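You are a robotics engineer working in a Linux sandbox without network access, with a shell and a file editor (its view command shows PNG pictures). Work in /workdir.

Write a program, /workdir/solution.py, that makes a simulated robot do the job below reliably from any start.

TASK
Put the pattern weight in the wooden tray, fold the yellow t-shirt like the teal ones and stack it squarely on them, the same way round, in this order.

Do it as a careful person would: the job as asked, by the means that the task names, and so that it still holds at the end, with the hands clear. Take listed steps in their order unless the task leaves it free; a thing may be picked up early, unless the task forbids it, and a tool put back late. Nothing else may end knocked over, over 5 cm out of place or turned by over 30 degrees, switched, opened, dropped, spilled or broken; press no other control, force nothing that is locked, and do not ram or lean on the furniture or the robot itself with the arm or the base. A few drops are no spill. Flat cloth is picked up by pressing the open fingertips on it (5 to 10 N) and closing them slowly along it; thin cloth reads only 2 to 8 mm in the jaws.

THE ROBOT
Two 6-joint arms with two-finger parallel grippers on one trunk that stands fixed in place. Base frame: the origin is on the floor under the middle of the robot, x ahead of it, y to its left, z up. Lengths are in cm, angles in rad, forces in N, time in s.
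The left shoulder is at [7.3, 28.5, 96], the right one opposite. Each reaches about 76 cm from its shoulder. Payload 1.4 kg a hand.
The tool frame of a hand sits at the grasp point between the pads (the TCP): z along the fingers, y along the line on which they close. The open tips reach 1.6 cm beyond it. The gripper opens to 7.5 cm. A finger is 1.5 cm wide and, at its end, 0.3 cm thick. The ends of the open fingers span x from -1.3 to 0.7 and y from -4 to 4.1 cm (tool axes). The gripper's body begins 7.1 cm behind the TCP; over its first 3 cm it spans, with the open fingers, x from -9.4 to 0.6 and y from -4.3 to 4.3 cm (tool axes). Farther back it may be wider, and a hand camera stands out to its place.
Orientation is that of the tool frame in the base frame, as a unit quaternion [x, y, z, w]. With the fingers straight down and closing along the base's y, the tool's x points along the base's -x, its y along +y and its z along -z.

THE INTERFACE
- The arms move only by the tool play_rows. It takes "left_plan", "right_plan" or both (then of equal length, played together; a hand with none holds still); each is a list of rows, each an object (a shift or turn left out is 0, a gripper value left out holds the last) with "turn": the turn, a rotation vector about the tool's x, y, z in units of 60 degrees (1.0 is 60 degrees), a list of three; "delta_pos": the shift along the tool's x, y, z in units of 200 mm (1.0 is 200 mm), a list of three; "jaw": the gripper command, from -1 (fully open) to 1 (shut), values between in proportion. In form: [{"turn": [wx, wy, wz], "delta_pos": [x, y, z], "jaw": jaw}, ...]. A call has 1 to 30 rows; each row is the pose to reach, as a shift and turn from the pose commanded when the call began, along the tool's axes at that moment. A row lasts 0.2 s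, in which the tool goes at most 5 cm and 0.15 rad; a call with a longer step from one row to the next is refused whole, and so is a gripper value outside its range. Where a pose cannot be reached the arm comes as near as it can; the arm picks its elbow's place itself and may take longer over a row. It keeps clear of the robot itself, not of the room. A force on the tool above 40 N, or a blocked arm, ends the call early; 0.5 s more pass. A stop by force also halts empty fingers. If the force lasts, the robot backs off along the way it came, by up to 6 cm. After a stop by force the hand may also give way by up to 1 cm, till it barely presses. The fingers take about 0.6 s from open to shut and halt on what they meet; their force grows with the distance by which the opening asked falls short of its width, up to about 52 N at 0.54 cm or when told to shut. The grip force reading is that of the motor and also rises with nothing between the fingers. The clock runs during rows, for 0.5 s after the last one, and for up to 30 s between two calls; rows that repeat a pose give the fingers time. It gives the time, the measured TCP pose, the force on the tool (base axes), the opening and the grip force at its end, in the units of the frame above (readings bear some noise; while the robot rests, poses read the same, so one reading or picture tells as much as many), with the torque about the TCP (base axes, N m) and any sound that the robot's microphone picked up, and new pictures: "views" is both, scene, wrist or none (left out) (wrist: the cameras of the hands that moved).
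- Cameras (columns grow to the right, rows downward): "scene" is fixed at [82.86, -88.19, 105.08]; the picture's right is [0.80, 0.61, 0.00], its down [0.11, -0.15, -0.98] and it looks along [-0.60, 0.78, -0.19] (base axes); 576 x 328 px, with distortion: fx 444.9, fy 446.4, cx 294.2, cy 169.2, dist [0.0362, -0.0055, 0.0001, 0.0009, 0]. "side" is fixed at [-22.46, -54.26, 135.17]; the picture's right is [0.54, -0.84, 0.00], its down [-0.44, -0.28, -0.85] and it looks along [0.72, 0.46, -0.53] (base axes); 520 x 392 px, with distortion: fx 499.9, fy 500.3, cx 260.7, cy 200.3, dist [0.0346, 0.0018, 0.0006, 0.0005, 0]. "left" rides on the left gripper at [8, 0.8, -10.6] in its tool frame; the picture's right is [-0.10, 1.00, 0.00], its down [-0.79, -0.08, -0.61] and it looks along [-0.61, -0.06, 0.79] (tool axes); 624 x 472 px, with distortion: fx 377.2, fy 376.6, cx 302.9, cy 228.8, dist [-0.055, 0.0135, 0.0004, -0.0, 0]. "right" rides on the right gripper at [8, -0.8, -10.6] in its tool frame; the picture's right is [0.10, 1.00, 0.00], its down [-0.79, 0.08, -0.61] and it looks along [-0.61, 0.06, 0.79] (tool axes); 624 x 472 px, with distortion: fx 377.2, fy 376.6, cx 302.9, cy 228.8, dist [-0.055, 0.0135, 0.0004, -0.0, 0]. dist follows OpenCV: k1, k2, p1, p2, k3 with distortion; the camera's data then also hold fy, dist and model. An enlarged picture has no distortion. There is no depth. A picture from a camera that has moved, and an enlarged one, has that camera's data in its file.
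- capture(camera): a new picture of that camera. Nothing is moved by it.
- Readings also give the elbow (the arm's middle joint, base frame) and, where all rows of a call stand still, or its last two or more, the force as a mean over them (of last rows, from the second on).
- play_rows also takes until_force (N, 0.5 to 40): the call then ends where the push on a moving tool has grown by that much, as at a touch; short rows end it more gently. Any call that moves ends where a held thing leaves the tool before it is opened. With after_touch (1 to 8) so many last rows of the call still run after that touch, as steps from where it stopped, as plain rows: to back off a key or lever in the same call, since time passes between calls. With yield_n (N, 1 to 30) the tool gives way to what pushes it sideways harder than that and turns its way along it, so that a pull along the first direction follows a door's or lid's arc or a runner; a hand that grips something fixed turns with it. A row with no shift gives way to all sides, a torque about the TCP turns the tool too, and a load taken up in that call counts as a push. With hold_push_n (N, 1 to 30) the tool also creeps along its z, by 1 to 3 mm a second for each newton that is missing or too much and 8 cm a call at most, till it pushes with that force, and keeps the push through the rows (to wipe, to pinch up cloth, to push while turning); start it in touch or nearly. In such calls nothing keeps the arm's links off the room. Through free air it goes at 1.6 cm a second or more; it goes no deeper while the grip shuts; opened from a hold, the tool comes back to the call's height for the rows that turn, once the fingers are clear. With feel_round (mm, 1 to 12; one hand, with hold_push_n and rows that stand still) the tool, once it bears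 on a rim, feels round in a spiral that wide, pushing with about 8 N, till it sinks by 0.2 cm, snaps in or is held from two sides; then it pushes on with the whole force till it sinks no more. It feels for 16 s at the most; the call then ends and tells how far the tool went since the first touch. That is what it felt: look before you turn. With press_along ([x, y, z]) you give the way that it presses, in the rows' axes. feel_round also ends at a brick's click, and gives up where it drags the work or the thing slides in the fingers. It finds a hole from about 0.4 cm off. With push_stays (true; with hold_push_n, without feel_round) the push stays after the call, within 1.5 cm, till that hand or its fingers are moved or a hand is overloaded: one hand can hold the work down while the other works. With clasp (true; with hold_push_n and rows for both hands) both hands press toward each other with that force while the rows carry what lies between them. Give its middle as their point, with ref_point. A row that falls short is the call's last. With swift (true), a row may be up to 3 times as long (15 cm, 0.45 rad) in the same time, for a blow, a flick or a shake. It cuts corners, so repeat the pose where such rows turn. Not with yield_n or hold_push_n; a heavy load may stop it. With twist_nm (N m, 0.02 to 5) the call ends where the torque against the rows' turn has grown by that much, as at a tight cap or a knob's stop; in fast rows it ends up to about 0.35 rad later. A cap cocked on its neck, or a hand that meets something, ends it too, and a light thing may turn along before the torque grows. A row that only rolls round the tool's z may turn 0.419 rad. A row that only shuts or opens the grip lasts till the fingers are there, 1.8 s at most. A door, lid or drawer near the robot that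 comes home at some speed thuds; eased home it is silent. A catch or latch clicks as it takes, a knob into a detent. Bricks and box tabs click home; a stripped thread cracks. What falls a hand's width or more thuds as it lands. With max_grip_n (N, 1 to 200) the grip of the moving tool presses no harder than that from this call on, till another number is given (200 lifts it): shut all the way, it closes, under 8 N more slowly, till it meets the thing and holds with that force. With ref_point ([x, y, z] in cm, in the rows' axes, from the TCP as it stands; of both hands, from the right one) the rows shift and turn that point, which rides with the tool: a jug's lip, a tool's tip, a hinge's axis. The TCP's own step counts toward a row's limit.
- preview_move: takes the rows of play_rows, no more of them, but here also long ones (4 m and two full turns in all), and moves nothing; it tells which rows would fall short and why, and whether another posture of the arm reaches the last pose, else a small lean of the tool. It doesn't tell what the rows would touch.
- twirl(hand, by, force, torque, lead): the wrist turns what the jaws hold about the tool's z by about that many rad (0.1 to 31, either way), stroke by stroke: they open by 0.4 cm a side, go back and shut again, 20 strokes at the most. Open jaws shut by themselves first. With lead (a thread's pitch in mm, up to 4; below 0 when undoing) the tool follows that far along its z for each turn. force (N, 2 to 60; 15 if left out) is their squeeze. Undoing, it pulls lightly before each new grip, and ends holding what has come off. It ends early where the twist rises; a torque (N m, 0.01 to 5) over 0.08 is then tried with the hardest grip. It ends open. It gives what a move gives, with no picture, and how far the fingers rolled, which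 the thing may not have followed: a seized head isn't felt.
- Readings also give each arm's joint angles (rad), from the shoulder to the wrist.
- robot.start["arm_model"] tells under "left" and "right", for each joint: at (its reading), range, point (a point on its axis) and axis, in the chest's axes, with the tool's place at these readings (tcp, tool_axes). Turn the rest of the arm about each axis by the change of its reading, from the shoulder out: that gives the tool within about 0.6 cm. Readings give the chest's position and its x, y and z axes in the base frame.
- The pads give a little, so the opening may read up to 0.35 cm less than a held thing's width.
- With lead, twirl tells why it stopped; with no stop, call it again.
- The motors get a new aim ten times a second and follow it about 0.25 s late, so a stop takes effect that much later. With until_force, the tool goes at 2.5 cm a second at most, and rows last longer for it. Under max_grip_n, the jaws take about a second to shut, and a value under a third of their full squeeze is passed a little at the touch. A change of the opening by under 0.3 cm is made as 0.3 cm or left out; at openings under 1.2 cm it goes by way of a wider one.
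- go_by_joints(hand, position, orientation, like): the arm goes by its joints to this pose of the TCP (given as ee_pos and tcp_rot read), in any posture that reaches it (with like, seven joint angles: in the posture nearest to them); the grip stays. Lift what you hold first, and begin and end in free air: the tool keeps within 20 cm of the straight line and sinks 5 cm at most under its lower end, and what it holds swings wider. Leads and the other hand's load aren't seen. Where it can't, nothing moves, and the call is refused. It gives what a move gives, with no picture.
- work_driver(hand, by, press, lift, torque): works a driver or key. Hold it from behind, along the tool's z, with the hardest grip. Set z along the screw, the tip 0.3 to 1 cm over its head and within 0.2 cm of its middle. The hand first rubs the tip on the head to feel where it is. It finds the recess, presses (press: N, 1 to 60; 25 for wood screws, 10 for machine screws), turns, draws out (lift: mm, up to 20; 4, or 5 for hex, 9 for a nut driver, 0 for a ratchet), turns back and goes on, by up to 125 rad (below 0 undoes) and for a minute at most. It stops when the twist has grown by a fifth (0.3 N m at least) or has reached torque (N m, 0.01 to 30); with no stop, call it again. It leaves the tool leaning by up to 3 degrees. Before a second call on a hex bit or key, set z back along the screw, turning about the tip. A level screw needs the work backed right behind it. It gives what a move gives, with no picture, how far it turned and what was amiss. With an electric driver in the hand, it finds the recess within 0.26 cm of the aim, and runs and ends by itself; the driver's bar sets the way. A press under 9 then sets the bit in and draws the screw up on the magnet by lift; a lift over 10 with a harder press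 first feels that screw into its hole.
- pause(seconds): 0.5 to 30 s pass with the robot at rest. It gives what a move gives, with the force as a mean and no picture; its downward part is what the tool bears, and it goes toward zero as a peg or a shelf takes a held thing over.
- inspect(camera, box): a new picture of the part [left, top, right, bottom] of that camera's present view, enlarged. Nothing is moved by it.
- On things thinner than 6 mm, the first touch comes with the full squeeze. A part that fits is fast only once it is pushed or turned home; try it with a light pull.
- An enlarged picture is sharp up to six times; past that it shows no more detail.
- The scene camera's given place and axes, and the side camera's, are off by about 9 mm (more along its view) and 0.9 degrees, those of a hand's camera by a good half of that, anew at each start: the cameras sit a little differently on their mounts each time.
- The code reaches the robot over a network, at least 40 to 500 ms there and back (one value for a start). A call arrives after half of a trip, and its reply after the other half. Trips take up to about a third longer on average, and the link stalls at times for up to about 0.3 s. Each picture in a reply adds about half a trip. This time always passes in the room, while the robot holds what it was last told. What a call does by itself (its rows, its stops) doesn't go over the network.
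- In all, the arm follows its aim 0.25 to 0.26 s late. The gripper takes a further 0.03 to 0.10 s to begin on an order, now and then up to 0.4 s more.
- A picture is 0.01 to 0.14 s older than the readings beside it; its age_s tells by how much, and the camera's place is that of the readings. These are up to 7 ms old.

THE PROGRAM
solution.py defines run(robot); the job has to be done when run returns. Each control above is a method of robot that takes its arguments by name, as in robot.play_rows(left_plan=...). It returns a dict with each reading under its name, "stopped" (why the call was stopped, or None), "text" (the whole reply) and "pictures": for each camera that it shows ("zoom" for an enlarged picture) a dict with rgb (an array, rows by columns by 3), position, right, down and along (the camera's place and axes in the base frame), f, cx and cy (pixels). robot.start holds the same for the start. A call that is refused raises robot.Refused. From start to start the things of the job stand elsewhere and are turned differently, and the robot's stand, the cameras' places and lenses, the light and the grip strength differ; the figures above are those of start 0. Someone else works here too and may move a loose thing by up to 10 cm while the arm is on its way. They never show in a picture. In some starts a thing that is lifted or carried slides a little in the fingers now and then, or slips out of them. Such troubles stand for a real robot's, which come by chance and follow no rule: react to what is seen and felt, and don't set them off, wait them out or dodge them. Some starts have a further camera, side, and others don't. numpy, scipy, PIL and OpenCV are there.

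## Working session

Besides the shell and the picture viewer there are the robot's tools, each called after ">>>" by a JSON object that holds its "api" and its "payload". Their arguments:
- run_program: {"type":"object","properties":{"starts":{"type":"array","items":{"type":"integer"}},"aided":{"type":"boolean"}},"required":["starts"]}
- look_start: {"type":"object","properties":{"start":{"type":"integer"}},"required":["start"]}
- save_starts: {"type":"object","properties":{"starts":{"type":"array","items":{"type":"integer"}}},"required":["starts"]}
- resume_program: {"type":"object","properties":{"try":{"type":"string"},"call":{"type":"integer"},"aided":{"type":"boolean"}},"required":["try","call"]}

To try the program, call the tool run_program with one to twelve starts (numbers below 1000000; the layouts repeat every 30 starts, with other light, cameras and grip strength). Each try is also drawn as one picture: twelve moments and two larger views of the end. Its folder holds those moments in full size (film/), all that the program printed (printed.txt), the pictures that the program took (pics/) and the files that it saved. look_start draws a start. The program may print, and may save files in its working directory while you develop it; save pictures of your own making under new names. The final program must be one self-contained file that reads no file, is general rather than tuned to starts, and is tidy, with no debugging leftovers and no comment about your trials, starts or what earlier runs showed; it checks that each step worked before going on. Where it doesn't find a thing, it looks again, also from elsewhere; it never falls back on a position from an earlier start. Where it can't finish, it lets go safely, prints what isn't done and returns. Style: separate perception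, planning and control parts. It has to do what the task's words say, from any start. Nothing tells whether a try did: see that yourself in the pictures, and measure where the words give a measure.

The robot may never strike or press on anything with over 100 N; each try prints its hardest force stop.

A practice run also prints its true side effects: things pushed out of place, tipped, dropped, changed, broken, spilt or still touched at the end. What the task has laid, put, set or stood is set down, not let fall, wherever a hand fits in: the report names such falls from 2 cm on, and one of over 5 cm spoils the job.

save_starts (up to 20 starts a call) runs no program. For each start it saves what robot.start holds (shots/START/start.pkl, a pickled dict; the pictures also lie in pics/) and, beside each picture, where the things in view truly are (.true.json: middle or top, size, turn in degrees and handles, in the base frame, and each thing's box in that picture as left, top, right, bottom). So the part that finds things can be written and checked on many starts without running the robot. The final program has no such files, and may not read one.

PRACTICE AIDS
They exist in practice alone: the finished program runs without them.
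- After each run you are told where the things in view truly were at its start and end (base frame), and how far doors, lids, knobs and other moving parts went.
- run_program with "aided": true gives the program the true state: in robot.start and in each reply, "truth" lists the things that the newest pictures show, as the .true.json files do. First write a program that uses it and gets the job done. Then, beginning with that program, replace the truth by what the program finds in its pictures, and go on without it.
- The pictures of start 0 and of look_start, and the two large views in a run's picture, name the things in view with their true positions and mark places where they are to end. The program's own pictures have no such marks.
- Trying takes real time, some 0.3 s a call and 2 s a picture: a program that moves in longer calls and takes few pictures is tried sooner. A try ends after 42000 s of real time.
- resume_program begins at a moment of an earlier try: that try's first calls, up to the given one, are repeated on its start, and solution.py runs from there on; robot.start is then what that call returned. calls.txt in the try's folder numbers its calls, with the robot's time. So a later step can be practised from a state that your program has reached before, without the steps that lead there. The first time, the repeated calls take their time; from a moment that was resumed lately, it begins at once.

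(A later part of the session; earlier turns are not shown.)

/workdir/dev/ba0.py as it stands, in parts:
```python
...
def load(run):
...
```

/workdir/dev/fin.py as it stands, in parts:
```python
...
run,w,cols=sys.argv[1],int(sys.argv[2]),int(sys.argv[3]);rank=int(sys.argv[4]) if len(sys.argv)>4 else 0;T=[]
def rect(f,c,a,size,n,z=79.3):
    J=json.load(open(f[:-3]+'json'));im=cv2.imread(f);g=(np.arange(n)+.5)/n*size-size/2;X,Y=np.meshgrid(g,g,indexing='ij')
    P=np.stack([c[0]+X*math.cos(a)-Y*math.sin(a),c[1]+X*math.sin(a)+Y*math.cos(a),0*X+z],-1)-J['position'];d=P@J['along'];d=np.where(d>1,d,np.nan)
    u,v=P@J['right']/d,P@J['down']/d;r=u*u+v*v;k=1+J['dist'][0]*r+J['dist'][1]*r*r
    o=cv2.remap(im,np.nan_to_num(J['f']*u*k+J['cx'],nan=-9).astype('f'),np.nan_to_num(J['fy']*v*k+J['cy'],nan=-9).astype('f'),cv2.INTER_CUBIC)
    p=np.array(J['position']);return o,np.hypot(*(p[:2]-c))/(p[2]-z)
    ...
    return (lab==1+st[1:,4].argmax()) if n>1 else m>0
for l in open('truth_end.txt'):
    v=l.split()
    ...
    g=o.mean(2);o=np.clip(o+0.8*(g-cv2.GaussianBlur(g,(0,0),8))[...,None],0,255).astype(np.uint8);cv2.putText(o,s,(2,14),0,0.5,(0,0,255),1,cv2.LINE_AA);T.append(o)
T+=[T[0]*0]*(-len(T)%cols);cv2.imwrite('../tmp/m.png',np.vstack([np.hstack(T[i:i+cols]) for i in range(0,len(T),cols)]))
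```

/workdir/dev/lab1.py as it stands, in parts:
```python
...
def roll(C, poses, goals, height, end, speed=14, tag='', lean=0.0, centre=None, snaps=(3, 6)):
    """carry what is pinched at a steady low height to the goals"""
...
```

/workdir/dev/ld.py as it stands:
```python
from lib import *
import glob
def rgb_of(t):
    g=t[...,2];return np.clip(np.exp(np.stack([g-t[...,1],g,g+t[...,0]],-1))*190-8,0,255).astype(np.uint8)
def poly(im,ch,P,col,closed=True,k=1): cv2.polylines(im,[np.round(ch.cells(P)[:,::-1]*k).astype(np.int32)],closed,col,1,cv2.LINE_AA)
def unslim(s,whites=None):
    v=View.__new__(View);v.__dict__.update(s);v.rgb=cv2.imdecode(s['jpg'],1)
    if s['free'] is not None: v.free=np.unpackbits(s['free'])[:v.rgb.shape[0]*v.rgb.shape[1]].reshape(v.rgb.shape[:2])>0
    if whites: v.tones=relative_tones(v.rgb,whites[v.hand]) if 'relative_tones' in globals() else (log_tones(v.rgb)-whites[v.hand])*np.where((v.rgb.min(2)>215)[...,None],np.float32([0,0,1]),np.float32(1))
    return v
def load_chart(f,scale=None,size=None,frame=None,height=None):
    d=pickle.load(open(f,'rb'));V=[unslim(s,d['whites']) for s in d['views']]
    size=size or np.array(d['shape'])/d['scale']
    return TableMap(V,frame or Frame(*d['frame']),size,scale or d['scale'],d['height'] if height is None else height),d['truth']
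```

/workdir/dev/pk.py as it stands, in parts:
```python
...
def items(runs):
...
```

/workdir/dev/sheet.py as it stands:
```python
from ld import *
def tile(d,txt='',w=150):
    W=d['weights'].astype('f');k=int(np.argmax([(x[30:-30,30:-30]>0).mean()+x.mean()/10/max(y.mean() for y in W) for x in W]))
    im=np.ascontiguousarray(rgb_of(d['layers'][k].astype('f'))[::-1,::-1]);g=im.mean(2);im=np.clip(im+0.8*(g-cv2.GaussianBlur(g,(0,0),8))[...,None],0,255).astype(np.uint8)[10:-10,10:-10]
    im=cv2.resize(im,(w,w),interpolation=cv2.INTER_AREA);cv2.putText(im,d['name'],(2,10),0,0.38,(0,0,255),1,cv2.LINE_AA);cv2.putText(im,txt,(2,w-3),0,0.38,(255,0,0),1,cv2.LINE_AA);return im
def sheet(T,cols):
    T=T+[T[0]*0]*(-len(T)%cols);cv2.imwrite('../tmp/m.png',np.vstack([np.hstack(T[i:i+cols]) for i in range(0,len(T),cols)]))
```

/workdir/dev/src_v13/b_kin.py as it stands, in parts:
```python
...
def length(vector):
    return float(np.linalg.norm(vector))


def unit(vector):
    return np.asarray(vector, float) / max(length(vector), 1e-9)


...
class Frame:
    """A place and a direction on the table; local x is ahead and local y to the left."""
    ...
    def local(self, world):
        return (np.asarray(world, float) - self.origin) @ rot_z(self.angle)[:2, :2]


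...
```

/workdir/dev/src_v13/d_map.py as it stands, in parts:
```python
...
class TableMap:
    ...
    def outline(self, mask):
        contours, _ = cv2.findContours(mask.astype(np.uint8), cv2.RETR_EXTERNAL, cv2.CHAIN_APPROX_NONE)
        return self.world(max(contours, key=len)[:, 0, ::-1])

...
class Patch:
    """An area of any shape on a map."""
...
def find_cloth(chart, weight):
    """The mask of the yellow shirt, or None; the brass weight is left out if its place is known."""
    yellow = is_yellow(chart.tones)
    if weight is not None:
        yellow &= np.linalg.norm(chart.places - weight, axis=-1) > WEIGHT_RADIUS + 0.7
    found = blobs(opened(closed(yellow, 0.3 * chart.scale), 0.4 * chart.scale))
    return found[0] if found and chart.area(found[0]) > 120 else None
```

>>> {"api": "run_program", "payload": {"starts": [314,315,316,317,318,319,320,321,322,323,324,325], "aided": false}}

```text
start 314: the program ran to its end; ended at 1054 s after 416 calls; force stops 0; side effects: none; picture: runs/050_start314/film.png
truly, at the start (base frame, cm): pattern weight middle [52.7, -23.7, 75.8], turned 32.0 degrees; wooden tray top [50.0, 22.5, 74.5], turned 90.0 degrees; yellow t-shirt middle [49.8, -4.9, 76.4], its own corners (two of the hem, then the upper outer ends) [[48.6, -2.4, 74.2], [45.3, 2.9, 74.3], [47.5, 3.3, 74.4], [54.4, -10.4, 74.1]], the middle of its top edge [52.9, 6.7, 74.2], 26% lying open; folded teal t-shirt middle [49.0, -45.0, 77.0], turned -61.0 degrees; folded teal t-shirt middle [49.1, -44.3, 75.0], turned -63.0 degrees; wooden tray middle [50.0, 22.5, 75.1], turned -90.0 degrees
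truly, at the end (base frame, cm): pattern weight middle [49.0, 22.9, 76.3], turned 103.0 degrees; wooden tray top [50.0, 22.5, 74.5], turned 90.0 degrees; yellow t-shirt middle [46.6, -44.3, 79.4], its own corners (two of the hem, then the upper outer ends) [[53.9, -35.0, 79.6], [58.9, -44.9, 79.5], [50.0, -46.8, 78.6], [47.6, -47.6, 79.4]], the middle of its top edge [53.5, -39.5, 78.7], 29% lying open; folded teal t-shirt middle [48.2, -44.6, 77.0], turned -59.0 degrees; wooden tray middle [50.0, 22.5, 75.1], turned -90.0 degrees; folded teal t-shirt middle [48.4, -44.2, 75.0], turned -61.0 degrees
Done.

start 315: the program ran to its end; ended at 776 s after 292 calls; force stops 2, the hardest at 40 N; side effects: none; picture: runs/050_start315/film.png
truly, at the start (base frame, cm): pattern weight middle [37.9, -25.5, 75.8], turned 90.0 degrees; wooden tray top [45.0, 22.5, 74.5], turned 90.0 degrees; yellow t-shirt middle [41.9, -11.3, 76.4], its own corners (two of the hem, then the upper outer ends) [[40.0, -9.3, 74.2], [35.3, -5.2, 74.3], [37.3, -4.2, 74.4], [47.9, -15.2, 74.1]], the middle of its top edge [41.4, 0.7, 74.2], 27% lying open; wooden tray middle [45.0, 22.5, 75.1], turned -90.0 degrees; folded teal t-shirt middle [46.2, -53.1, 77.0], turned -60.0 degrees; folded teal t-shirt middle [46.3, -52.5, 75.0], turned -62.0 degrees
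truly, at the end (base frame, cm): pattern weight middle [44.6, 22.7, 76.3], turned 168.0 degrees; wooden tray top [45.0, 22.5, 74.5], turned 90.0 degrees; yellow t-shirt middle [46.1, -52.9, 79.4], its own corners (two of the hem, then the upper outer ends) [[52.0, -45.9, 79.2], [58.1, -53.8, 79.8], [48.3, -59.7, 79.1], [49.7, -52.1, 78.5]], the middle of its top edge [53.5, -48.3, 79.6], 28% lying open; wooden tray middle [45.0, 22.5, 75.1], turned -90.0 degrees; folded teal t-shirt middle [47.0, -51.7, 77.0], turned -61.0 degrees; folded teal t-shirt middle [47.2, -52.4, 75.0], turned -62.0 degrees
Done.

start 316: the program ran to its end; ended at 3122 s after 1150 calls; force stops 0; side effects: none; picture: runs/050_start316/film.png
truly, at the start (base frame, cm): pattern weight middle [35.1, -23.3, 75.8], turned -11.0 degrees; wooden tray top [50.0, 27.5, 74.5], turned 90.0 degrees; yellow t-shirt middle [46.1, -3.0, 76.4], its own corners (two of the hem, then the upper outer ends) [[44.3, -0.9, 74.2], [39.9, 3.4, 74.3], [41.9, 4.3, 74.4], [51.9, -7.3, 74.1]], the middle of its top edge [46.2, 9.0, 74.2], 26% lying open; folded teal t-shirt middle [53.1, -48.3, 77.0], turned -55.0 degrees; wooden tray middle [50.0, 27.5, 75.1], turned -90.0 degrees; folded teal t-shirt middle [53.1, -47.9, 75.0], turned -57.0 degrees
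truly, at the end (base frame, cm): pattern weight middle [49.9, 28.0, 76.3], turned 59.0 degrees; wooden tray top [50.0, 27.5, 74.5], turned 90.0 degrees; yellow t-shirt middle [50.2, -48.0, 79.4], its own corners (two of the hem, then the upper outer ends) [[54.5, -41.4, 79.9], [61.7, -48.5, 78.9], [51.2, -43.2, 79.8], [49.1, -46.6, 79.1]], the middle of its top edge [57.1, -41.1, 78.5], 29% lying open; wooden tray middle [50.0, 27.5, 75.1], turned -90.0 degrees; folded teal t-shirt middle [50.6, -48.2, 77.0], turned -48.0 degrees; folded teal t-shirt middle [50.5, -48.5, 75.0], turned -50.0 degrees
Done.

start 317: the program ran to its end; ended at 1707 s after 682 calls; force stops 1, the hardest at 40 N; side effects: none; picture: runs/050_start317/film.png
truly, at the start (base frame, cm): pattern weight middle [33.3, -19.8, 75.8], turned -114.0 degrees; wooden tray top [65.4, 1.8, 74.5], turned 45.0 degrees; yellow t-shirt middle [47.7, -18.1, 76.4], its own corners (two of the hem, then the upper outer ends) [[48.6, -15.5, 74.2], [50.1, -9.5, 74.3], [51.9, -10.7, 74.4], [46.9, -25.2, 74.1]], the middle of its top edge [58.1, -12.2, 74.2], 26% lying open; folded teal t-shirt middle [27.6, -53.8, 77.0], turned -96.0 degrees; folded teal t-shirt middle [27.6, -53.7, 75.0], turned -99.0 degrees; wooden tray middle [65.4, 1.8, 75.1], turned -135.0 degrees
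truly, at the end (base frame, cm): pattern weight middle [61.3, 6.1, 76.3], turned -73.0 degrees; wooden tray top [66.2, 2.9, 74.5], turned 47.0 degrees; yellow t-shirt middle [26.3, -52.5, 79.5], its own corners (two of the hem, then the upper outer ends) [[35.9, -53.1, 78.9], [33.7, -58.1, 79.1], [29.4, -55.5, 79.0], [26.1, -51.5, 78.5]], the middle of its top edge [34.9, -55.1, 79.0], 25% lying open; folded teal t-shirt middle [26.6, -52.7, 77.0], turned -103.0 degrees; folded teal t-shirt middle [26.3, -53.1, 75.0], turned -102.0 degrees
Done.

start 318: the program ran to its end; ended at 4023 s after 1449 calls; force stops 0; side effects: none; picture: runs/050_start318/film.png
truly, at the start (base frame, cm): pattern weight middle [49.3, -38.7, 75.8], turned -99.0 degrees; wooden tray top [50.0, 12.5, 74.5], turned 90.0 degrees; yellow t-shirt middle [53.0, -20.6, 76.4], its own corners (two of the hem, then the upper outer ends) [[52.1, -18.0, 74.2], [49.5, -12.3, 74.3], [51.8, -12.2, 74.4], [56.7, -26.7, 74.1]], the middle of its top edge [57.6, -9.5, 74.2], 26% lying open; wooden tray middle [50.0, 12.5, 75.1], turned -90.0 degrees
truly, at the end (base frame, cm): pattern weight middle [49.5, 12.9, 76.3], turned -15.0 degrees; wooden tray top [50.0, 12.5, 74.5], turned 90.0 degrees; yellow t-shirt middle [58.4, -64.3, 79.3], its own corners (two of the hem, then the upper outer ends) [[67.8, -67.5, 79.0], [63.0, -75.6, 79.2], [60.7, -65.7, 79.0], [59.0, -67.7, 78.8]], the middle of its top edge [66.7, -67.6, 79.4], 29% lying open; wooden tray middle [50.0, 12.5, 75.1], turned -90.0 degrees
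Done.

start 319: the program ran to its end; ended at 669 s after 269 calls; force stops 0; side effects: none; picture: runs/050_start319/film.png
truly, at the start (base frame, cm): pattern weight middle [58.1, -25.7, 75.8], turned 80.0 degrees; wooden tray top [40.0, 22.5, 74.5], turned 90.0 degrees; yellow t-shirt middle [45.9, -5.0, 76.4], its own corners (two of the hem, then the upper outer ends) [[44.5, -2.5, 74.2], [41.1, 2.6, 74.3], [43.4, 3.1, 74.4], [50.5, -10.4, 74.1]], the middle of its top edge [48.6, 6.7, 74.2], 26% lying open; wooden tray middle [40.0, 22.5, 75.1], turned -90.0 degrees; folded teal t-shirt middle [49.5, -50.1, 77.0], turned -85.0 degrees; folded teal t-shirt middle [50.1, -49.5, 75.0], turned -88.0 degrees
truly, at the end (base frame, cm): pattern weight middle [39.5, 22.5, 76.3], turned 161.0 degrees; wooden tray top [40.0, 22.5, 74.5], turned 90.0 degrees; yellow t-shirt middle [48.7, -48.9, 79.4], its own corners (two of the hem, then the upper outer ends) [[57.5, -46.5, 78.6], [58.8, -52.5, 78.9], [47.3, -51.6, 78.6], [45.6, -43.4, 80.0]], the middle of its top edge [57.9, -48.4, 78.9], 26% lying open; wooden tray middle [40.0, 22.5, 75.1], turned -90.0 degrees; folded teal t-shirt middle [50.3, -49.4, 77.0], turned -84.0 degrees; folded teal t-shirt middle [50.7, -49.1, 75.0], turned -87.0 degrees
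Done.

start 320: the program ran to its end; ended at 855 s after 339 calls; force stops 0; side effects: none; picture: runs/050_start320/film.png
truly, at the start (base frame, cm): pattern weight middle [38.7, -33.4, 75.8], turned -123.0 degrees; wooden tray top [35.0, 17.5, 74.5], turned 90.0 degrees; yellow t-shirt middle [39.4, -9.4, 76.4], its own corners (two of the hem, then the upper outer ends) [[38.2, -6.9, 74.2], [35.0, -1.5, 74.3], [37.3, -1.1, 74.4], [43.8, -15.0, 74.1]], the middle of its top edge [42.7, 2.2, 74.2], 26% lying open; wooden tray middle [35.0, 17.5, 75.1], turned -90.0 degrees; folded teal t-shirt middle [42.0, -55.5, 77.0], turned -101.0 degrees; folded teal t-shirt middle [42.5, -55.1, 75.0], turned -103.0 degrees
truly, at the end (base frame, cm): pattern weight middle [34.9, 16.5, 76.3], turned -58.0 degrees; wooden tray top [34.9, 17.6, 74.5], turned 90.0 degrees; yellow t-shirt middle [40.6, -55.2, 79.4], its own corners (two of the hem, then the upper outer ends) [[48.7, -51.3, 79.4], [47.4, -60.8, 79.1], [39.7, -57.4, 79.7], [44.4, -58.7, 78.6]], the middle of its top edge [50.0, -58.9, 78.2], 29% lying open; wooden tray middle [34.9, 17.6, 75.1], turned -90.0 degrees; folded teal t-shirt middle [41.5, -55.2, 77.0], turned -103.0 degrees; folded teal t-shirt middle [41.8, -54.9, 75.0], turned -105.0 degrees
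Not done: folding the yellow t-shirt neatly and stacking it.

start 321: the program ran to its end; ended at 1776 s after 618 calls; force stops 0; side effects: none; picture: runs/050_start321/film.png
truly, at the start (base frame, cm): pattern weight middle [31.0, -17.0, 75.8], turned 32.0 degrees; wooden tray top [45.0, 27.5, 74.5], turned 90.0 degrees; yellow t-shirt middle [48.7, 0.9, 76.4], its own corners (two of the hem, then the upper outer ends) [[47.1, 3.1, 74.2], [43.0, 7.8, 74.3], [45.2, 8.6, 74.4], [54.1, -3.9, 74.1]], the middle of its top edge [49.9, 12.8, 74.2], 26% lying open; wooden tray middle [45.0, 27.5, 75.1], turned -90.0 degrees; folded teal t-shirt middle [47.7, -47.8, 77.0], turned -97.0 degrees; folded teal t-shirt middle [48.2, -47.4, 75.0], turned -99.0 degrees
truly, at the end (base frame, cm): pattern weight middle [44.2, 27.9, 76.3], turned 91.0 degrees; wooden tray top [45.0, 27.5, 74.5], turned 90.0 degrees; yellow t-shirt middle [46.3, -48.2, 79.5], its own corners (two of the hem, then the upper outer ends) [[57.0, -44.0, 78.6], [53.0, -59.9, 79.2], [49.3, -48.5, 80.0], [45.9, -43.3, 78.8]], the middle of its top edge [55.1, -49.9, 79.2], 31% lying open; wooden tray middle [45.0, 27.5, 75.1], turned -90.0 degrees; folded teal t-shirt middle [47.2, -48.8, 77.0], turned -100.0 degrees; folded teal t-shirt middle [47.2, -48.7, 75.0], turned -100.0 degrees
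Done.

start 322: the program ran to its end; ended at 760 s after 289 calls; force stops 1, the hardest at 40 N; side effects: none; picture: runs/050_start322/film.png
truly, at the start (base frame, cm): pattern weight middle [57.6, -27.9, 75.8], turned -123.0 degrees; wooden tray top [45.0, 17.5, 74.5], turned 90.0 degrees; yellow t-shirt middle [49.3, -9.4, 76.4], its own corners (two of the hem, then the upper outer ends) [[46.8, -8.1, 74.2], [41.2, -5.5, 74.3], [42.8, -3.9, 74.4], [56.2, -11.5, 74.1]], the middle of its top edge [45.4, 1.9, 74.2], 26% lying open; wooden tray middle [45.0, 17.5, 75.1], turned -90.0 degrees; folded teal t-shirt middle [48.8, -56.2, 77.0], turned -51.0 degrees; folded teal t-shirt middle [48.7, -56.0, 75.0], turned -54.0 degrees
truly, at the end (base frame, cm): pattern weight middle [44.3, 18.1, 76.3], turned -46.0 degrees; wooden tray top [45.0, 17.5, 74.5], turned 90.0 degrees; yellow t-shirt middle [47.7, -57.5, 79.6], its own corners (two of the hem, then the upper outer ends) [[50.3, -46.2, 79.9], [58.2, -57.3, 79.7], [51.5, -59.2, 78.5], [48.7, -56.1, 79.2]], the middle of its top edge [53.5, -51.4, 79.3], 27% lying open; wooden tray middle [45.0, 17.5, 75.1], turned -90.0 degrees; folded teal t-shirt middle [47.9, -56.4, 77.0], turned -47.0 degrees; folded teal t-shirt middle [48.0, -57.9, 75.0], turned -46.0 degrees
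Done.

start 323: the program ran to its end; ended at 912 s after 345 calls; force stops 0; side effects: none; picture: runs/050_start323/film.png
truly, at the start (base frame, cm): pattern weight middle [34.7, 9.2, 75.8], turned 147.0 degrees; wooden tray top [15.9, 47.7, 74.5], turned 135.0 degrees; yellow t-shirt middle [35.7, 27.2, 76.4], its own corners (two of the hem, then the upper outer ends) [[32.9, 26.9, 74.2], [26.8, 25.9, 74.3], [27.3, 28.2, 74.4], [42.6, 29.2, 74.1]], the middle of its top edge [26.2, 34.4, 74.2], 26% lying open; wooden tray middle [15.9, 47.7, 75.1], turned -45.0 degrees
truly, at the end (base frame, cm): pattern weight middle [17.2, 49.5, 76.3], turned -119.0 degrees; wooden tray top [15.9, 47.7, 74.5], turned 135.0 degrees; yellow t-shirt middle [68.2, 0.3, 79.5], its own corners (two of the hem, then the upper outer ends) [[70.7, 9.0, 79.0], [75.3, 6.2, 79.2], [72.4, 2.4, 78.6], [66.5, 2.4, 78.5]], the middle of its top edge [74.5, 7.2, 78.8], 27% lying open; wooden tray middle [15.9, 47.7, 75.1], turned -45.0 degrees
Done.

start 324: the program ran to its end; ended at 2586 s after 982 calls; force stops 0; side effects: none; picture: runs/050_start324/film.png
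truly, at the start (base frame, cm): pattern weight middle [42.3, -24.1, 75.8], turned -41.0 degrees; wooden tray top [40.0, 22.5, 74.5], turned 90.0 degrees; yellow t-shirt middle [43.2, -4.5, 76.4], its own corners (two of the hem, then the upper outer ends) [[40.9, -2.8, 74.2], [35.6, 0.3, 74.3], [37.4, 1.8, 74.4], [49.8, -7.4, 74.1]], the middle of its top edge [40.6, 7.2, 74.2], 26% lying open; wooden tray middle [40.0, 22.5, 75.1], turned -90.0 degrees; folded teal t-shirt middle [45.9, -51.3, 77.0], turned -67.0 degrees; folded teal t-shirt middle [46.2, -50.2, 75.0], turned -70.0 degrees
truly, at the end (base frame, cm): pattern weight middle [39.9, 22.0, 76.3], turned 7.0 degrees; wooden tray top [40.0, 22.5, 74.5], turned 90.0 degrees; yellow t-shirt middle [44.9, -52.5, 79.4], its own corners (two of the hem, then the upper outer ends) [[50.0, -42.0, 78.7], [57.1, -52.9, 79.7], [45.1, -58.7, 79.6], [45.2, -48.0, 78.6]], the middle of its top edge [52.5, -48.6, 78.7], 28% lying open; wooden tray middle [40.0, 22.5, 75.1], turned -90.0 degrees; folded teal t-shirt middle [46.0, -51.4, 77.0], turned -59.0 degrees; folded teal t-shirt middle [46.1, -51.2, 75.0], turned -60.0 degrees
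Done.

start 325: the program ran to its end; ended at 1673 s after 643 calls; force stops 0; side effects: none; picture: runs/050_start325/film.png
truly, at the start (base frame, cm): pattern weight middle [36.4, -32.6, 75.8], turned -33.0 degrees; wooden tray top [45.0, 22.5, 74.5], turned 90.0 degrees; yellow t-shirt middle [53.9, -4.4, 76.4], its own corners (two of the hem, then the upper outer ends) [[52.1, -2.3, 74.2], [47.7, 1.9, 74.3], [49.7, 2.9, 74.4], [59.7, -8.7, 74.1]], the middle of its top edge [54.0, 7.6, 74.2], 26% lying open; wooden tray middle [45.0, 22.5, 75.1], turned -90.0 degrees; folded teal t-shirt middle [57.0, -53.0, 77.0], turned -91.0 degrees
truly, at the end (base frame, cm): pattern weight middle [44.5, 22.3, 76.3], turned 50.0 degrees; wooden tray top [45.0, 22.5, 74.5], turned 90.0 degrees; yellow t-shirt middle [55.3, -52.1, 79.5], its own corners (two of the hem, then the upper outer ends) [[64.2, -50.1, 78.7], [63.8, -57.9, 79.2], [60.0, -53.5, 79.2], [55.5, -45.6, 79.6]], the middle of its top edge [63.7, -51.7, 78.6], 28% lying open; wooden tray middle [45.0, 22.5, 75.1], turned -90.0 degrees; folded teal t-shirt middle [56.0, -52.0, 77.0], turned -87.0 degrees; folded teal t-shirt middle [56.4, -51.9, 75.0], turned -90.0 degrees
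Done.
```

```bash
cd /workdir/dev; cat >> truth_end.txt <<'EOF'
050 314 46.6 -44.3 53.5 -39.5 48.2 -44.6 -59
050 315 46.1 -52.9 53.5 -48.3 47.0 -51.7 -61
050 316 50.2 -48.0 57.1 -41.1 50.6 -48.2 -48
050 317 26.3 -52.5 34.9 -55.1 26.6 -52.7 -103
050 318 58.4 -64.3 66.7 -67.6 nan nan -115
050 319 48.7 -48.9 57.9 -48.4 50.3 -49.4 -84
050 320 40.6 -55.2 50.0 -58.9 41.5 -55.2 -103
050 321 46.3 -48.2 55.1 -49.9 47.2 -48.8 -100
050 322 47.7 -57.5 53.5 -51.4 47.9 -56.4 -47
050 323 68.2 0.3 74.5 7.2 nan nan -42
050 324 44.9 -52.5 52.5 -48.6 46.0 -51.4 -59
050 325 55.3 -52.1 63.7 -51.7 56.0 -52.0 -87
EOF
python3 fin.py 050 300 4
```

```text
314 sizes [ 18.3  17.2] [ 18.4  17.3] [ 18.1  17.4] fill 0.97 obl 0.01 | true centre [-1.2  1.1] neck [ 7.2  1.6] neck-centre [ 8.4  0.6]
315 sizes [ 18.4  18.3] [ 18.3  18.2] [ 18.5  17.8] fill 0.96 obl 0.19 | true centre [-1.4 -0.6] neck [ 7.3 -0.2] neck-centre [ 8.7  0.4]
316 sizes [ 18.5  18. ] [ 18.3  17.5] [ 18.7  17.6] fill 0.95 obl 0.35 | true centre [-0.2  0.4] neck [ 9.6  0.9] neck-centre [ 9.7  0.5]
317 sizes [ 19.1  16.6] [ 19.2  16.8] [ 19.7  16.9] fill 0.99 obl 0.17 | true centre [-0.3  0.1] neck [ 8.6 -0.5] neck-centre [ 9.  -0.6]
318 sizes [ 18.4  18.5] [ 18.8  18.4] [ 18.2  19.5] fill 0.91 obl 0.21 | true centre [ nan  nan] neck [ nan  nan] neck-centre [ 8.9  0.5]
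319 sizes [ 18.   16.9] [ 18.7  17.8] [ 18.6  16.9] fill 0.97 obl 0.30 | true centre [-1.5  0.7] neck [ 7.7  0.2] neck-centre [ 9.2 -0.5]
320 sizes [ 19.5  18.6] [ 20.2  19.4] [ 20.   18.6] fill 0.97 obl 0.10 | true centre [-0.9 -0.2] neck [ 9.1 -1.7] neck-centre [10.  -1.5]
321 sizes [ 18.   19.7] [ 17.8  19.6] [ 18.   19.8] fill 0.98 obl 0.16 | true centre [-1.   0.4] neck [ 8.   0.3] neck-centre [ 9.  -0.1]
322 sizes [ 18.3  18.6] [ 18.1  18.2] [ 18.5  19.7] fill 0.95 obl 0.10 | true centre [-0.9 -0.7] neck [ 7.5 -0.2] neck-centre [ 8.4  0.5]
323 sizes [ 17.3  17.1] [ 17.8  16.9] [ 17.8  16.9] fill 0.94 obl 0.51 | true centre [ nan  nan] neck [ nan  nan] neck-centre [ 9.3 -0.1]
324 sizes [ 18.6  18.5] [ 18.3  18.3] [ 18.4  17.7] fill 0.96 obl 0.22 | true centre [-1.5 -0.4] neck [ 7.  -0.9] neck-centre [ 8.5 -0.6]
325 sizes [ 17.5  17.6] [ 17.3  17.1] [ 17.4  17.9] fill 0.97 obl 0.09 | true centre [-0.7 -0.1] neck [ 7.7 -0.1] neck-centre [ 8.4 -0. ]
```

View /workdir/tmp/m.png

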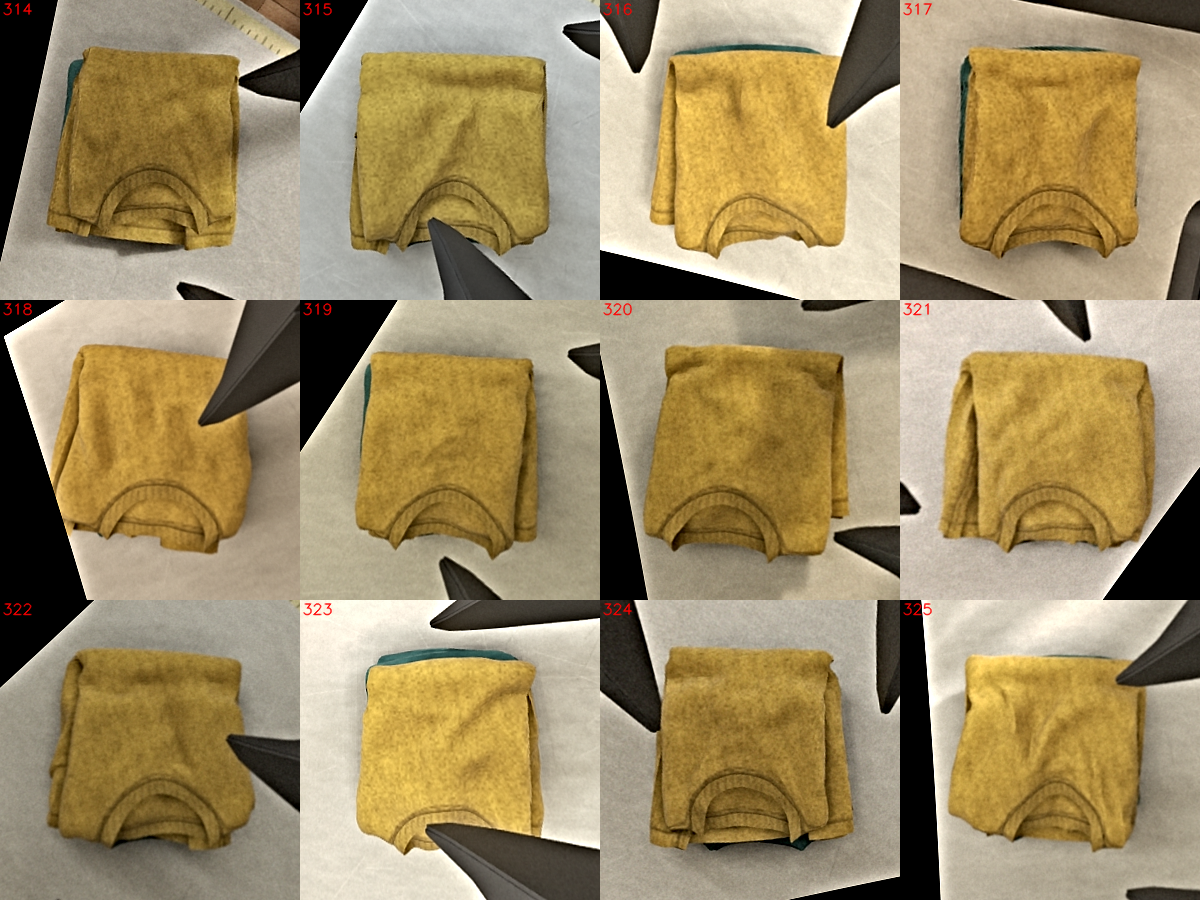

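```bash
cd /workdir/dev; cat > t72.py <<'EOF'
import sys,glob,json,math,numpy as np,cv2
src=open('fin.py').read();exec(src[src.index('def rect'):src.index('for l in open')]);np.set_printoptions(precision=1,suppress=True)
def tmask(o):
    h=cv2.cvtColor(cv2.GaussianBlur(o,(0,0),1),cv2.COLOR_BGR2HSV);m=((h[...,0]>78)&(h[...,0]<105)&(h[...,1]>90)&(h[...,2]>25)).astype(np.uint8);m=cv2.morphologyEx(m,cv2.MORPH_OPEN,np.ones((5,5)))
    n,lab,st,ce=cv2.connectedComponentsWithStats(m);return (lab==1+st[1:,4].argmax()) if n>1 else m>0
def size(m,w):
    P=(np.argwhere(m)+.5)*29/w-14.5
    t=min(np.radians(np.arange(-20,21)),key=lambda t:np.ptp(np.percentile(P@[[math.cos(t),-math.sin(t)],[math.sin(t),math.cos(t)]],[1,99],axis=0),axis=0).prod());Q=P@[[math.cos(t),-math.sin(t)],[math.sin(t),math.cos(t)]]
    return np.ptp(np.percentile(Q,[1,99],axis=0),axis=0)/0.98,np.ptp(Q,axis=0)
T=[];w=220
for l in open('truth_end.txt'):
    v=l.split()
    if v[0]!='050': continue
    s=v[1];v=np.array(v[2:],float);a=math.radians(v[6]+90);R=np.array([[math.cos(a),math.sin(a)],[-math.sin(a),math.cos(a)]])
    F=sorted(glob.glob(f'../runs/050_start{s}/pics/*.png'),key=lambda f:int(f.split('/')[-1].split('_')[0]));F=[f for f in F if 'left' in f or 'right' in f];out=[]
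    for fs,mk,z in ((F[:110],tmask,77.0),(F[-6:-3],mask,79.3)):
        C=[]
        for f in fs:
            o,ob=rect(f,v[:2],a,40,200,z)
            if ob>0.6: continue
            m=mk(o)
            if m.sum()<5500: continue
            c=v[:2]+((np.argwhere(m).mean(0)+.5)/5-20)@R;o,ob=rect(f,c,a,29,w,z);m=mk(o);rim=(cv2.dilate(m.astype(np.uint8),np.ones((9,9)))>0)&~m
            C.append((ob+5*(o.sum(2)==0)[rim].mean(),ob,o,*size(m,w)))
        C.sort(key=lambda c:c[0])
        if not C: out.append('none');continue
        out.append('%s full %s obl %.2f'%(C[0][3],C[0][4],C[0][1]))
        if s in sys.argv[1:]:
            for c in (C+C+C)[:(2 if mk is tmask else 3)]: o=c[2].copy();cv2.putText(o,s,(2,14),0,0.5,(0,0,255),1,cv2.LINE_AA);T.append(o)
    print(s,'teal',out[0],'| yellow',out[1])
cv2.imwrite('../tmp/m.png',np.vstack([np.hstack(T[i:i+5]) for i in range(0,len(T)//5*5,5)]))
EOF
python3 t72.py 318 320 323 325
```

```text
314 teal none | yellow [18.2 17.2] full [18.7 17.9] obl 0.01
315 teal [18.2 16.4] full [19.  17.1] obl 0.03 | yellow [18.5 17.8] full [19.4 18.4] obl 0.14
316 teal none | yellow [18.7 17.6] full [19.6 18.2] obl 0.25
317 teal none | yellow [19.1 16.8] full [20.  17.4] obl 0.07
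318 teal none | yellow [18.2 19.5] full [19.1 20.1] obl 0.44
319 teal none | yellow [18.5 16.9] full [19.6 17.4] obl 0.08
320 teal none | yellow [19.5 18.6] full [20.3 19.6] obl 0.10
321 teal none | yellow [17.9 19.6] full [19.  20.1] obl 0.16
322 teal none | yellow [18.3 18.6] full [18.9 19.7] obl 0.10
323 teal none | yellow [17.8 16.9] full [18.7 17.4] obl 0.38
324 teal none | yellow [18.4 17.6] full [18.9 18.9] obl 0.14
325 teal none | yellow [17.4 17.6] full [18.2 18. ] obl 0.09
```

View /workdir/tmp/m.png

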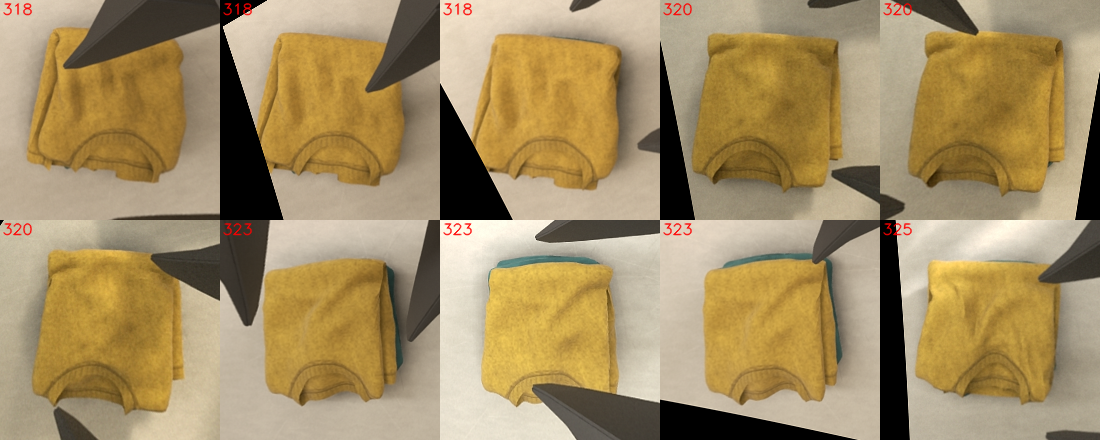

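View /workdir/runs/050_start317/film.png

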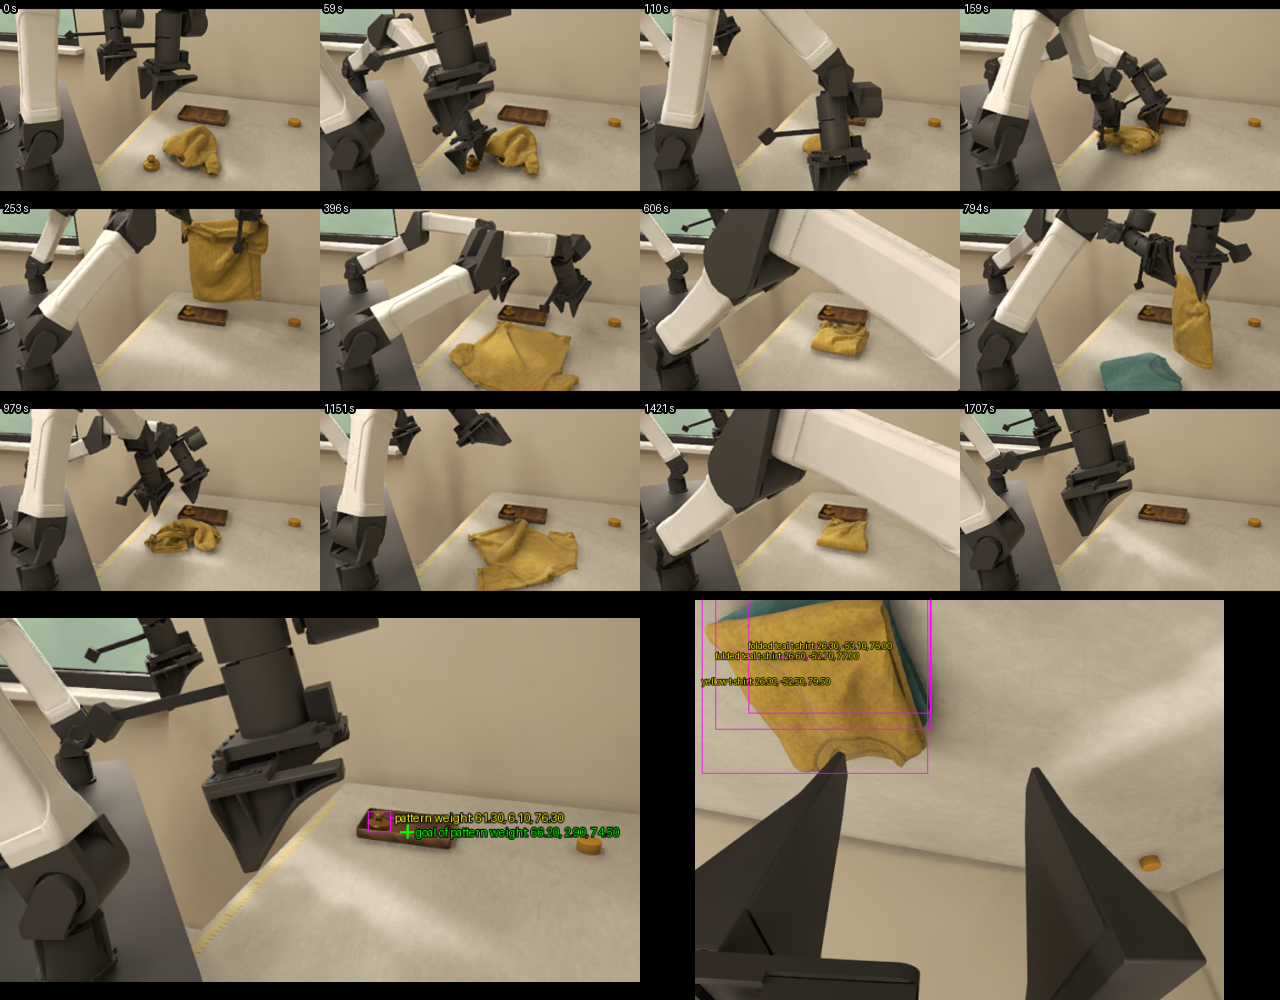

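```bash
cd /workdir/dev; sed -i 's/(h\[...,0\]>78)&(h\[...,0\]<105)&(h\[...,1\]>90)&(h\[...,2\]>25)/(h[...,0]>55)\&(h[...,0]<105)\&(h[...,1]>45)\&(h[...,2]>15)/; s/F\[:110\]/F[:-6]/; s/if ob>0.6: continue/if ob>0.9: continue/' t72.py; python3 t72.py 318 321 323; ls ../runs/050_start318/pics | wc -l; ls ../runs/050_start318/pics | head -3; cat > t73.py <<'EOF'
from sheet import *
R=pickle.load(open('../tmp/stk.pkl','rb'));R=[d for d in R if d['truth'] and max(*d['flaws'],d['cf'])<1.1]
print({k:v for k,v in R[0]['truth'].items() if k in('size','corners')});t=pickle.load(open(R[0]['f'],'rb'))['truth']['folded teal t-shirt'];print(t.get('size'))
D=[]
for d in R:
    C=Frame(*d['frame']).local(np.array(d['truth']['corners'])[:,:2]);E=np.roll(C,1,0)-C;k=np.abs(E[:2,0]).argmax();s=np.linalg.norm(E[[k,1-k]],axis=1);D.append([*s,*d['size']])
D=np.array(D);print('true-seen',np.median(D[:,:2]-D[:,2:],0),(D[:,:2]-D[:,2:]).std(0));print(D[np.argsort(-D[:,3])[:10]])
EOF
python3 t73.py
```

```text
314 teal [17.6 16.1] full [18.4 16.6] obl 0.10 | yellow [18.2 17.2] full [18.7 17.9] obl 0.01
315 teal [18.7 17.1] full [19.5 17.6] obl 0.03 | yellow [18.5 17.8] full [19.4 18.4] obl 0.14
316 teal [18.1 16.6] full [18.8 17. ] obl 0.06 | yellow [18.7 17.6] full [19.6 18.2] obl 0.25
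317 teal [19.3 17.5] full [20.1 18.1] obl 0.02 | yellow [19.1 16.8] full [20.  17.4] obl 0.07
318 teal [18.2 16.5] full [18.9 17. ] obl 0.07 | yellow [18.2 19.5] full [19.1 20.1] obl 0.44
319 teal [18.4 16.7] full [19.2 17.2] obl 0.03 | yellow [18.5 16.9] full [19.6 17.4] obl 0.08
320 teal [18.3 16.7] full [19.2 17.1] obl 0.08 | yellow [19.5 18.6] full [20.3 19.6] obl 0.10
321 teal [18.5 16.8] full [19.3 17.3] obl 0.04 | yellow [17.9 19.6] full [19.  20.1] obl 0.16
322 teal [18.8 17.1] full [19.9 18. ] obl 0.02 | yellow [18.3 18.6] full [18.9 19.7] obl 0.10
323 teal [18.3 17.5] full [19.6 18.9] obl 0.23 | yellow [17.8 16.9] full [18.7 17.4] obl 0.38
324 teal [18.6 17. ] full [19.7 17.7] obl 0.04 | yellow [18.4 17.6] full [18.9 18.9] obl 0.14
325 teal [18.  16.3] full [18.7 16.8] obl 0.05 | yellow [17.4 17.6] full [18.2 18. ] obl 0.09
914
000_left.json
000_left.png
000_right.json
{'corners': [[48.9, -20.6, 79.2], [65.8, -19.3, 77.8], [64.0, -2.5, 78.5], [45.1, -3.9, 78.9]]}
[18.0, 19.9, 2.0]
true-seen [-1.02 -1.39] [1.   0.85]
[[17.08 18.94 17.77 20.63]
 [16.98 18.68 17.87 20.43]
 [18.91 16.74 19.01 20.33]
 [17.91 18.   18.54 20.33]
 [17.42 17.28 18.27 20.17]
 [16.16 17.9  18.39 20.13]
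 [14.29 17.98 18.37 19.77]
 [19.5  17.81 19.85 19.7 ]
 [20.12 17.92 20.18 19.68]
 [16.51 17.24 18.69 19.56]]
```

View /workdir/tmp/m.png

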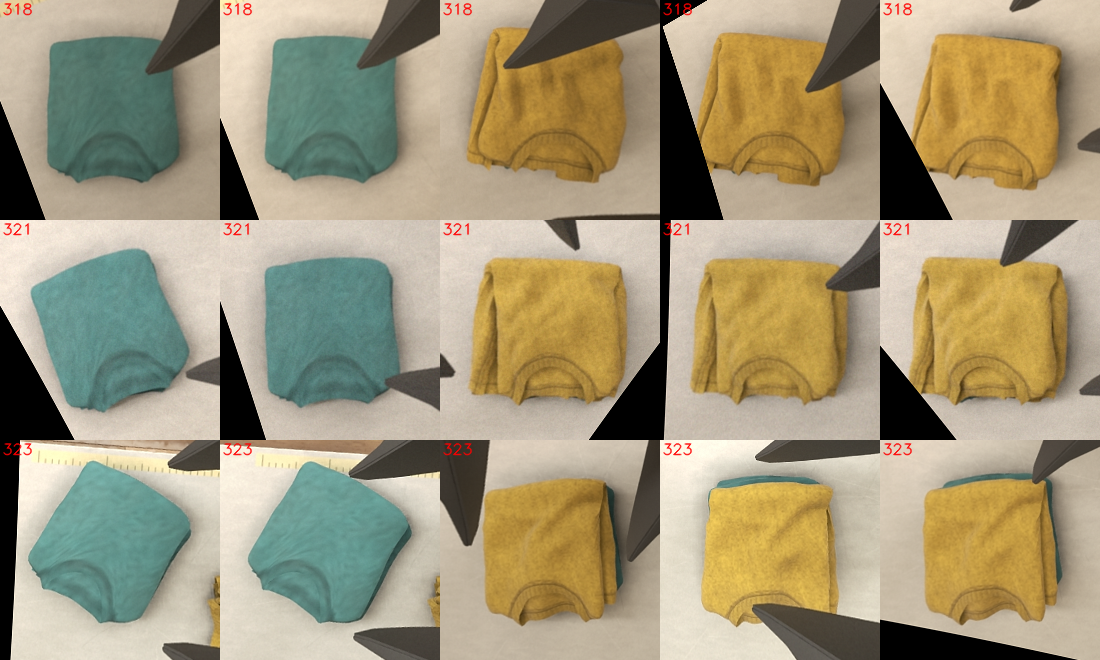

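```bash
cd /workdir/dev; cat > t74.py <<'EOF'
from sheet import *
R=pickle.load(open('../tmp/folds.pkl','rb'));D=[];Tr=[];Te=[]
for r in R[-40:]:
    ch,T=load_chart(r['flat'],height=0.3);y=T.get('yellow t-shirt')
    P=Patch(ch,find_cloth(ch,np.array(T['pattern weight']['centre'][:2])));C=np.array(y['own_corners'])[:2,:2]
    if length(C[0]-C[1])>25.5:
        u=unit(C[1]-C[0]);o=P.outline[(np.linalg.norm(P.outline[:,None]-C,axis=-1)<1.5).any(1)]
        if len(o) and np.ptp(o@u)>20: D.append((length(C[0]-C[1]),np.ptp(o@u)))
D=np.array(D);print('hem true/seen',np.median(D,0),len(D))
# stacks: true corner points against the seen outline
S=pickle.load(open('../tmp/stk.pkl','rb'));E=[]
for d in S:
    if not d['truth'] or max(*d['flaws'],d['cf'])>1.0: continue
    C=Frame(*d['frame']).local(np.array(d['truth']['corners'])[:,:2]);o=d['outline']
    for i in (0,1): u=unit(C[i]-C[i+2]);E.append((length(C[i]-C[i+2]),np.ptp(o@u)))
E=np.array(E);print('stack diagonals true/seen',np.median(E,0),np.median(E[:,1]-E[:,0]),(E[:,1]-E[:,0]).std())
for r in R[-40:]:
    ch,T=load_chart(r['packet']);break
print({k:v.get('size') for k,v in T.items()})
EOF
python3 t74.py; grep -h "^PACKET" ../runs/04[68]_start*/log.txt | sed 's/.*PILE \[[^]]*\] *-\?[0-9]* \[\([^]]*\)\].*/\1/' | awk '{a+=$1;b+=$2;n++}END{print "pile as the program sees it",a/n,b/n,n}'
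```

```text
hem true/seen [26.36 26.74] 13
stack diagonals true/seen [24.3  23.44] -0.8033022828327532 0.4220573403573893
{'pattern weight': [4.8, 4.8, 3.6], 'yellow t-shirt': None, 'wooden tray': [12.0, 19.0, 2.2], 'folded teal t-shirt': [18.0, 19.9, 2.0], 'folded teal t-shirt0': [18.0, 19.9, 2.0], 'beeswax': [4.2, 4.2, 2.3]}
pile as the program sees it 18.5382 16.8676 34
```

```bash
cd /workdir/dev; cat > t75.py <<'EOF'
from sheet import *
R=pickle.load(open('../tmp/stk.pkl','rb'));R=[d for d in R if max(*d['flaws'],d['cf'])<1.15]
def m(d,end,sig):
    o=d['outline'];h=d['size'][0]/2;xs=np.linspace(1.5-h,h-end,30);S=np.array([[(s*o[np.abs(o[:,0]-x)<0.3,1]).max(initial=0) for x in xs] for s in (1,-1)]);S=signal.detrend(S)
    if sig: S=ndimage.gaussian_filter1d(S,sig)
    return np.ptp(S,axis=1).max()
rows=[(d['name'],*[m(d,e,0)/1.3 for e in (3.8,3.1)],*[m(d,e,2) for e in (3.8,3.1)]) for d in R];rows.sort(key=lambda r:-r[4])
for r in rows[:24]: print('%-10s old %.2f %.2f   smooth %.2f %.2f'%r)
EOF
python3 t75.py | pr -2 -t -w 110
```

```text
48/211:17  old 2.45 2.61   smooth 2.57 2.73	       46/168:24  old 0.79 0.91	  smooth 0.82 0.94
46/189:09  old 2.02 2.00   smooth 1.80 2.18	       44/115:25  old 0.80 0.83	  smooth 0.90 0.88
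48/202:11  old 1.77 1.97   smooth 1.81 1.99	       45/167:20  old 0.57 1.10	  smooth 0.33 0.80
48/202:10  old 1.69 1.87   smooth 1.72 1.94	       46/168:23  old 0.90 0.90	  smooth 0.81 0.79
46/192:39  old 1.43 1.75   smooth 1.47 1.73	       48/208:48  old 0.58 0.79	  smooth 0.56 0.74
44/34:16   old 1.11 1.17   smooth 1.04 1.21	       44/156:17  old 0.62 1.08	  smooth 0.50 0.72
48/207:50  old 1.03 1.17   smooth 1.04 1.20	       46/184:17  old 0.46 0.85	  smooth 0.41 0.67
48/209:14  old 0.62 2.01   smooth 0.48 1.20	       48/210:13  old 0.26 1.26	  smooth 0.23 0.67
48/201:14  old 0.98 1.26   smooth 0.91 1.14	       46/199:13  old 0.73 0.75	  smooth 0.65 0.66
48/209:15  old 0.50 1.82   smooth 0.45 1.07	       45/161:25  old 0.49 0.70	  smooth 0.50 0.65
44/34:17   old 0.81 1.24   smooth 0.65 1.03	       46/187:25  old 0.54 0.73	  smooth 0.37 0.63
48/210:12  old 0.33 2.30   smooth 0.23 0.95	       45/161:26  old 0.61 0.58	  smooth 0.63 0.61
```

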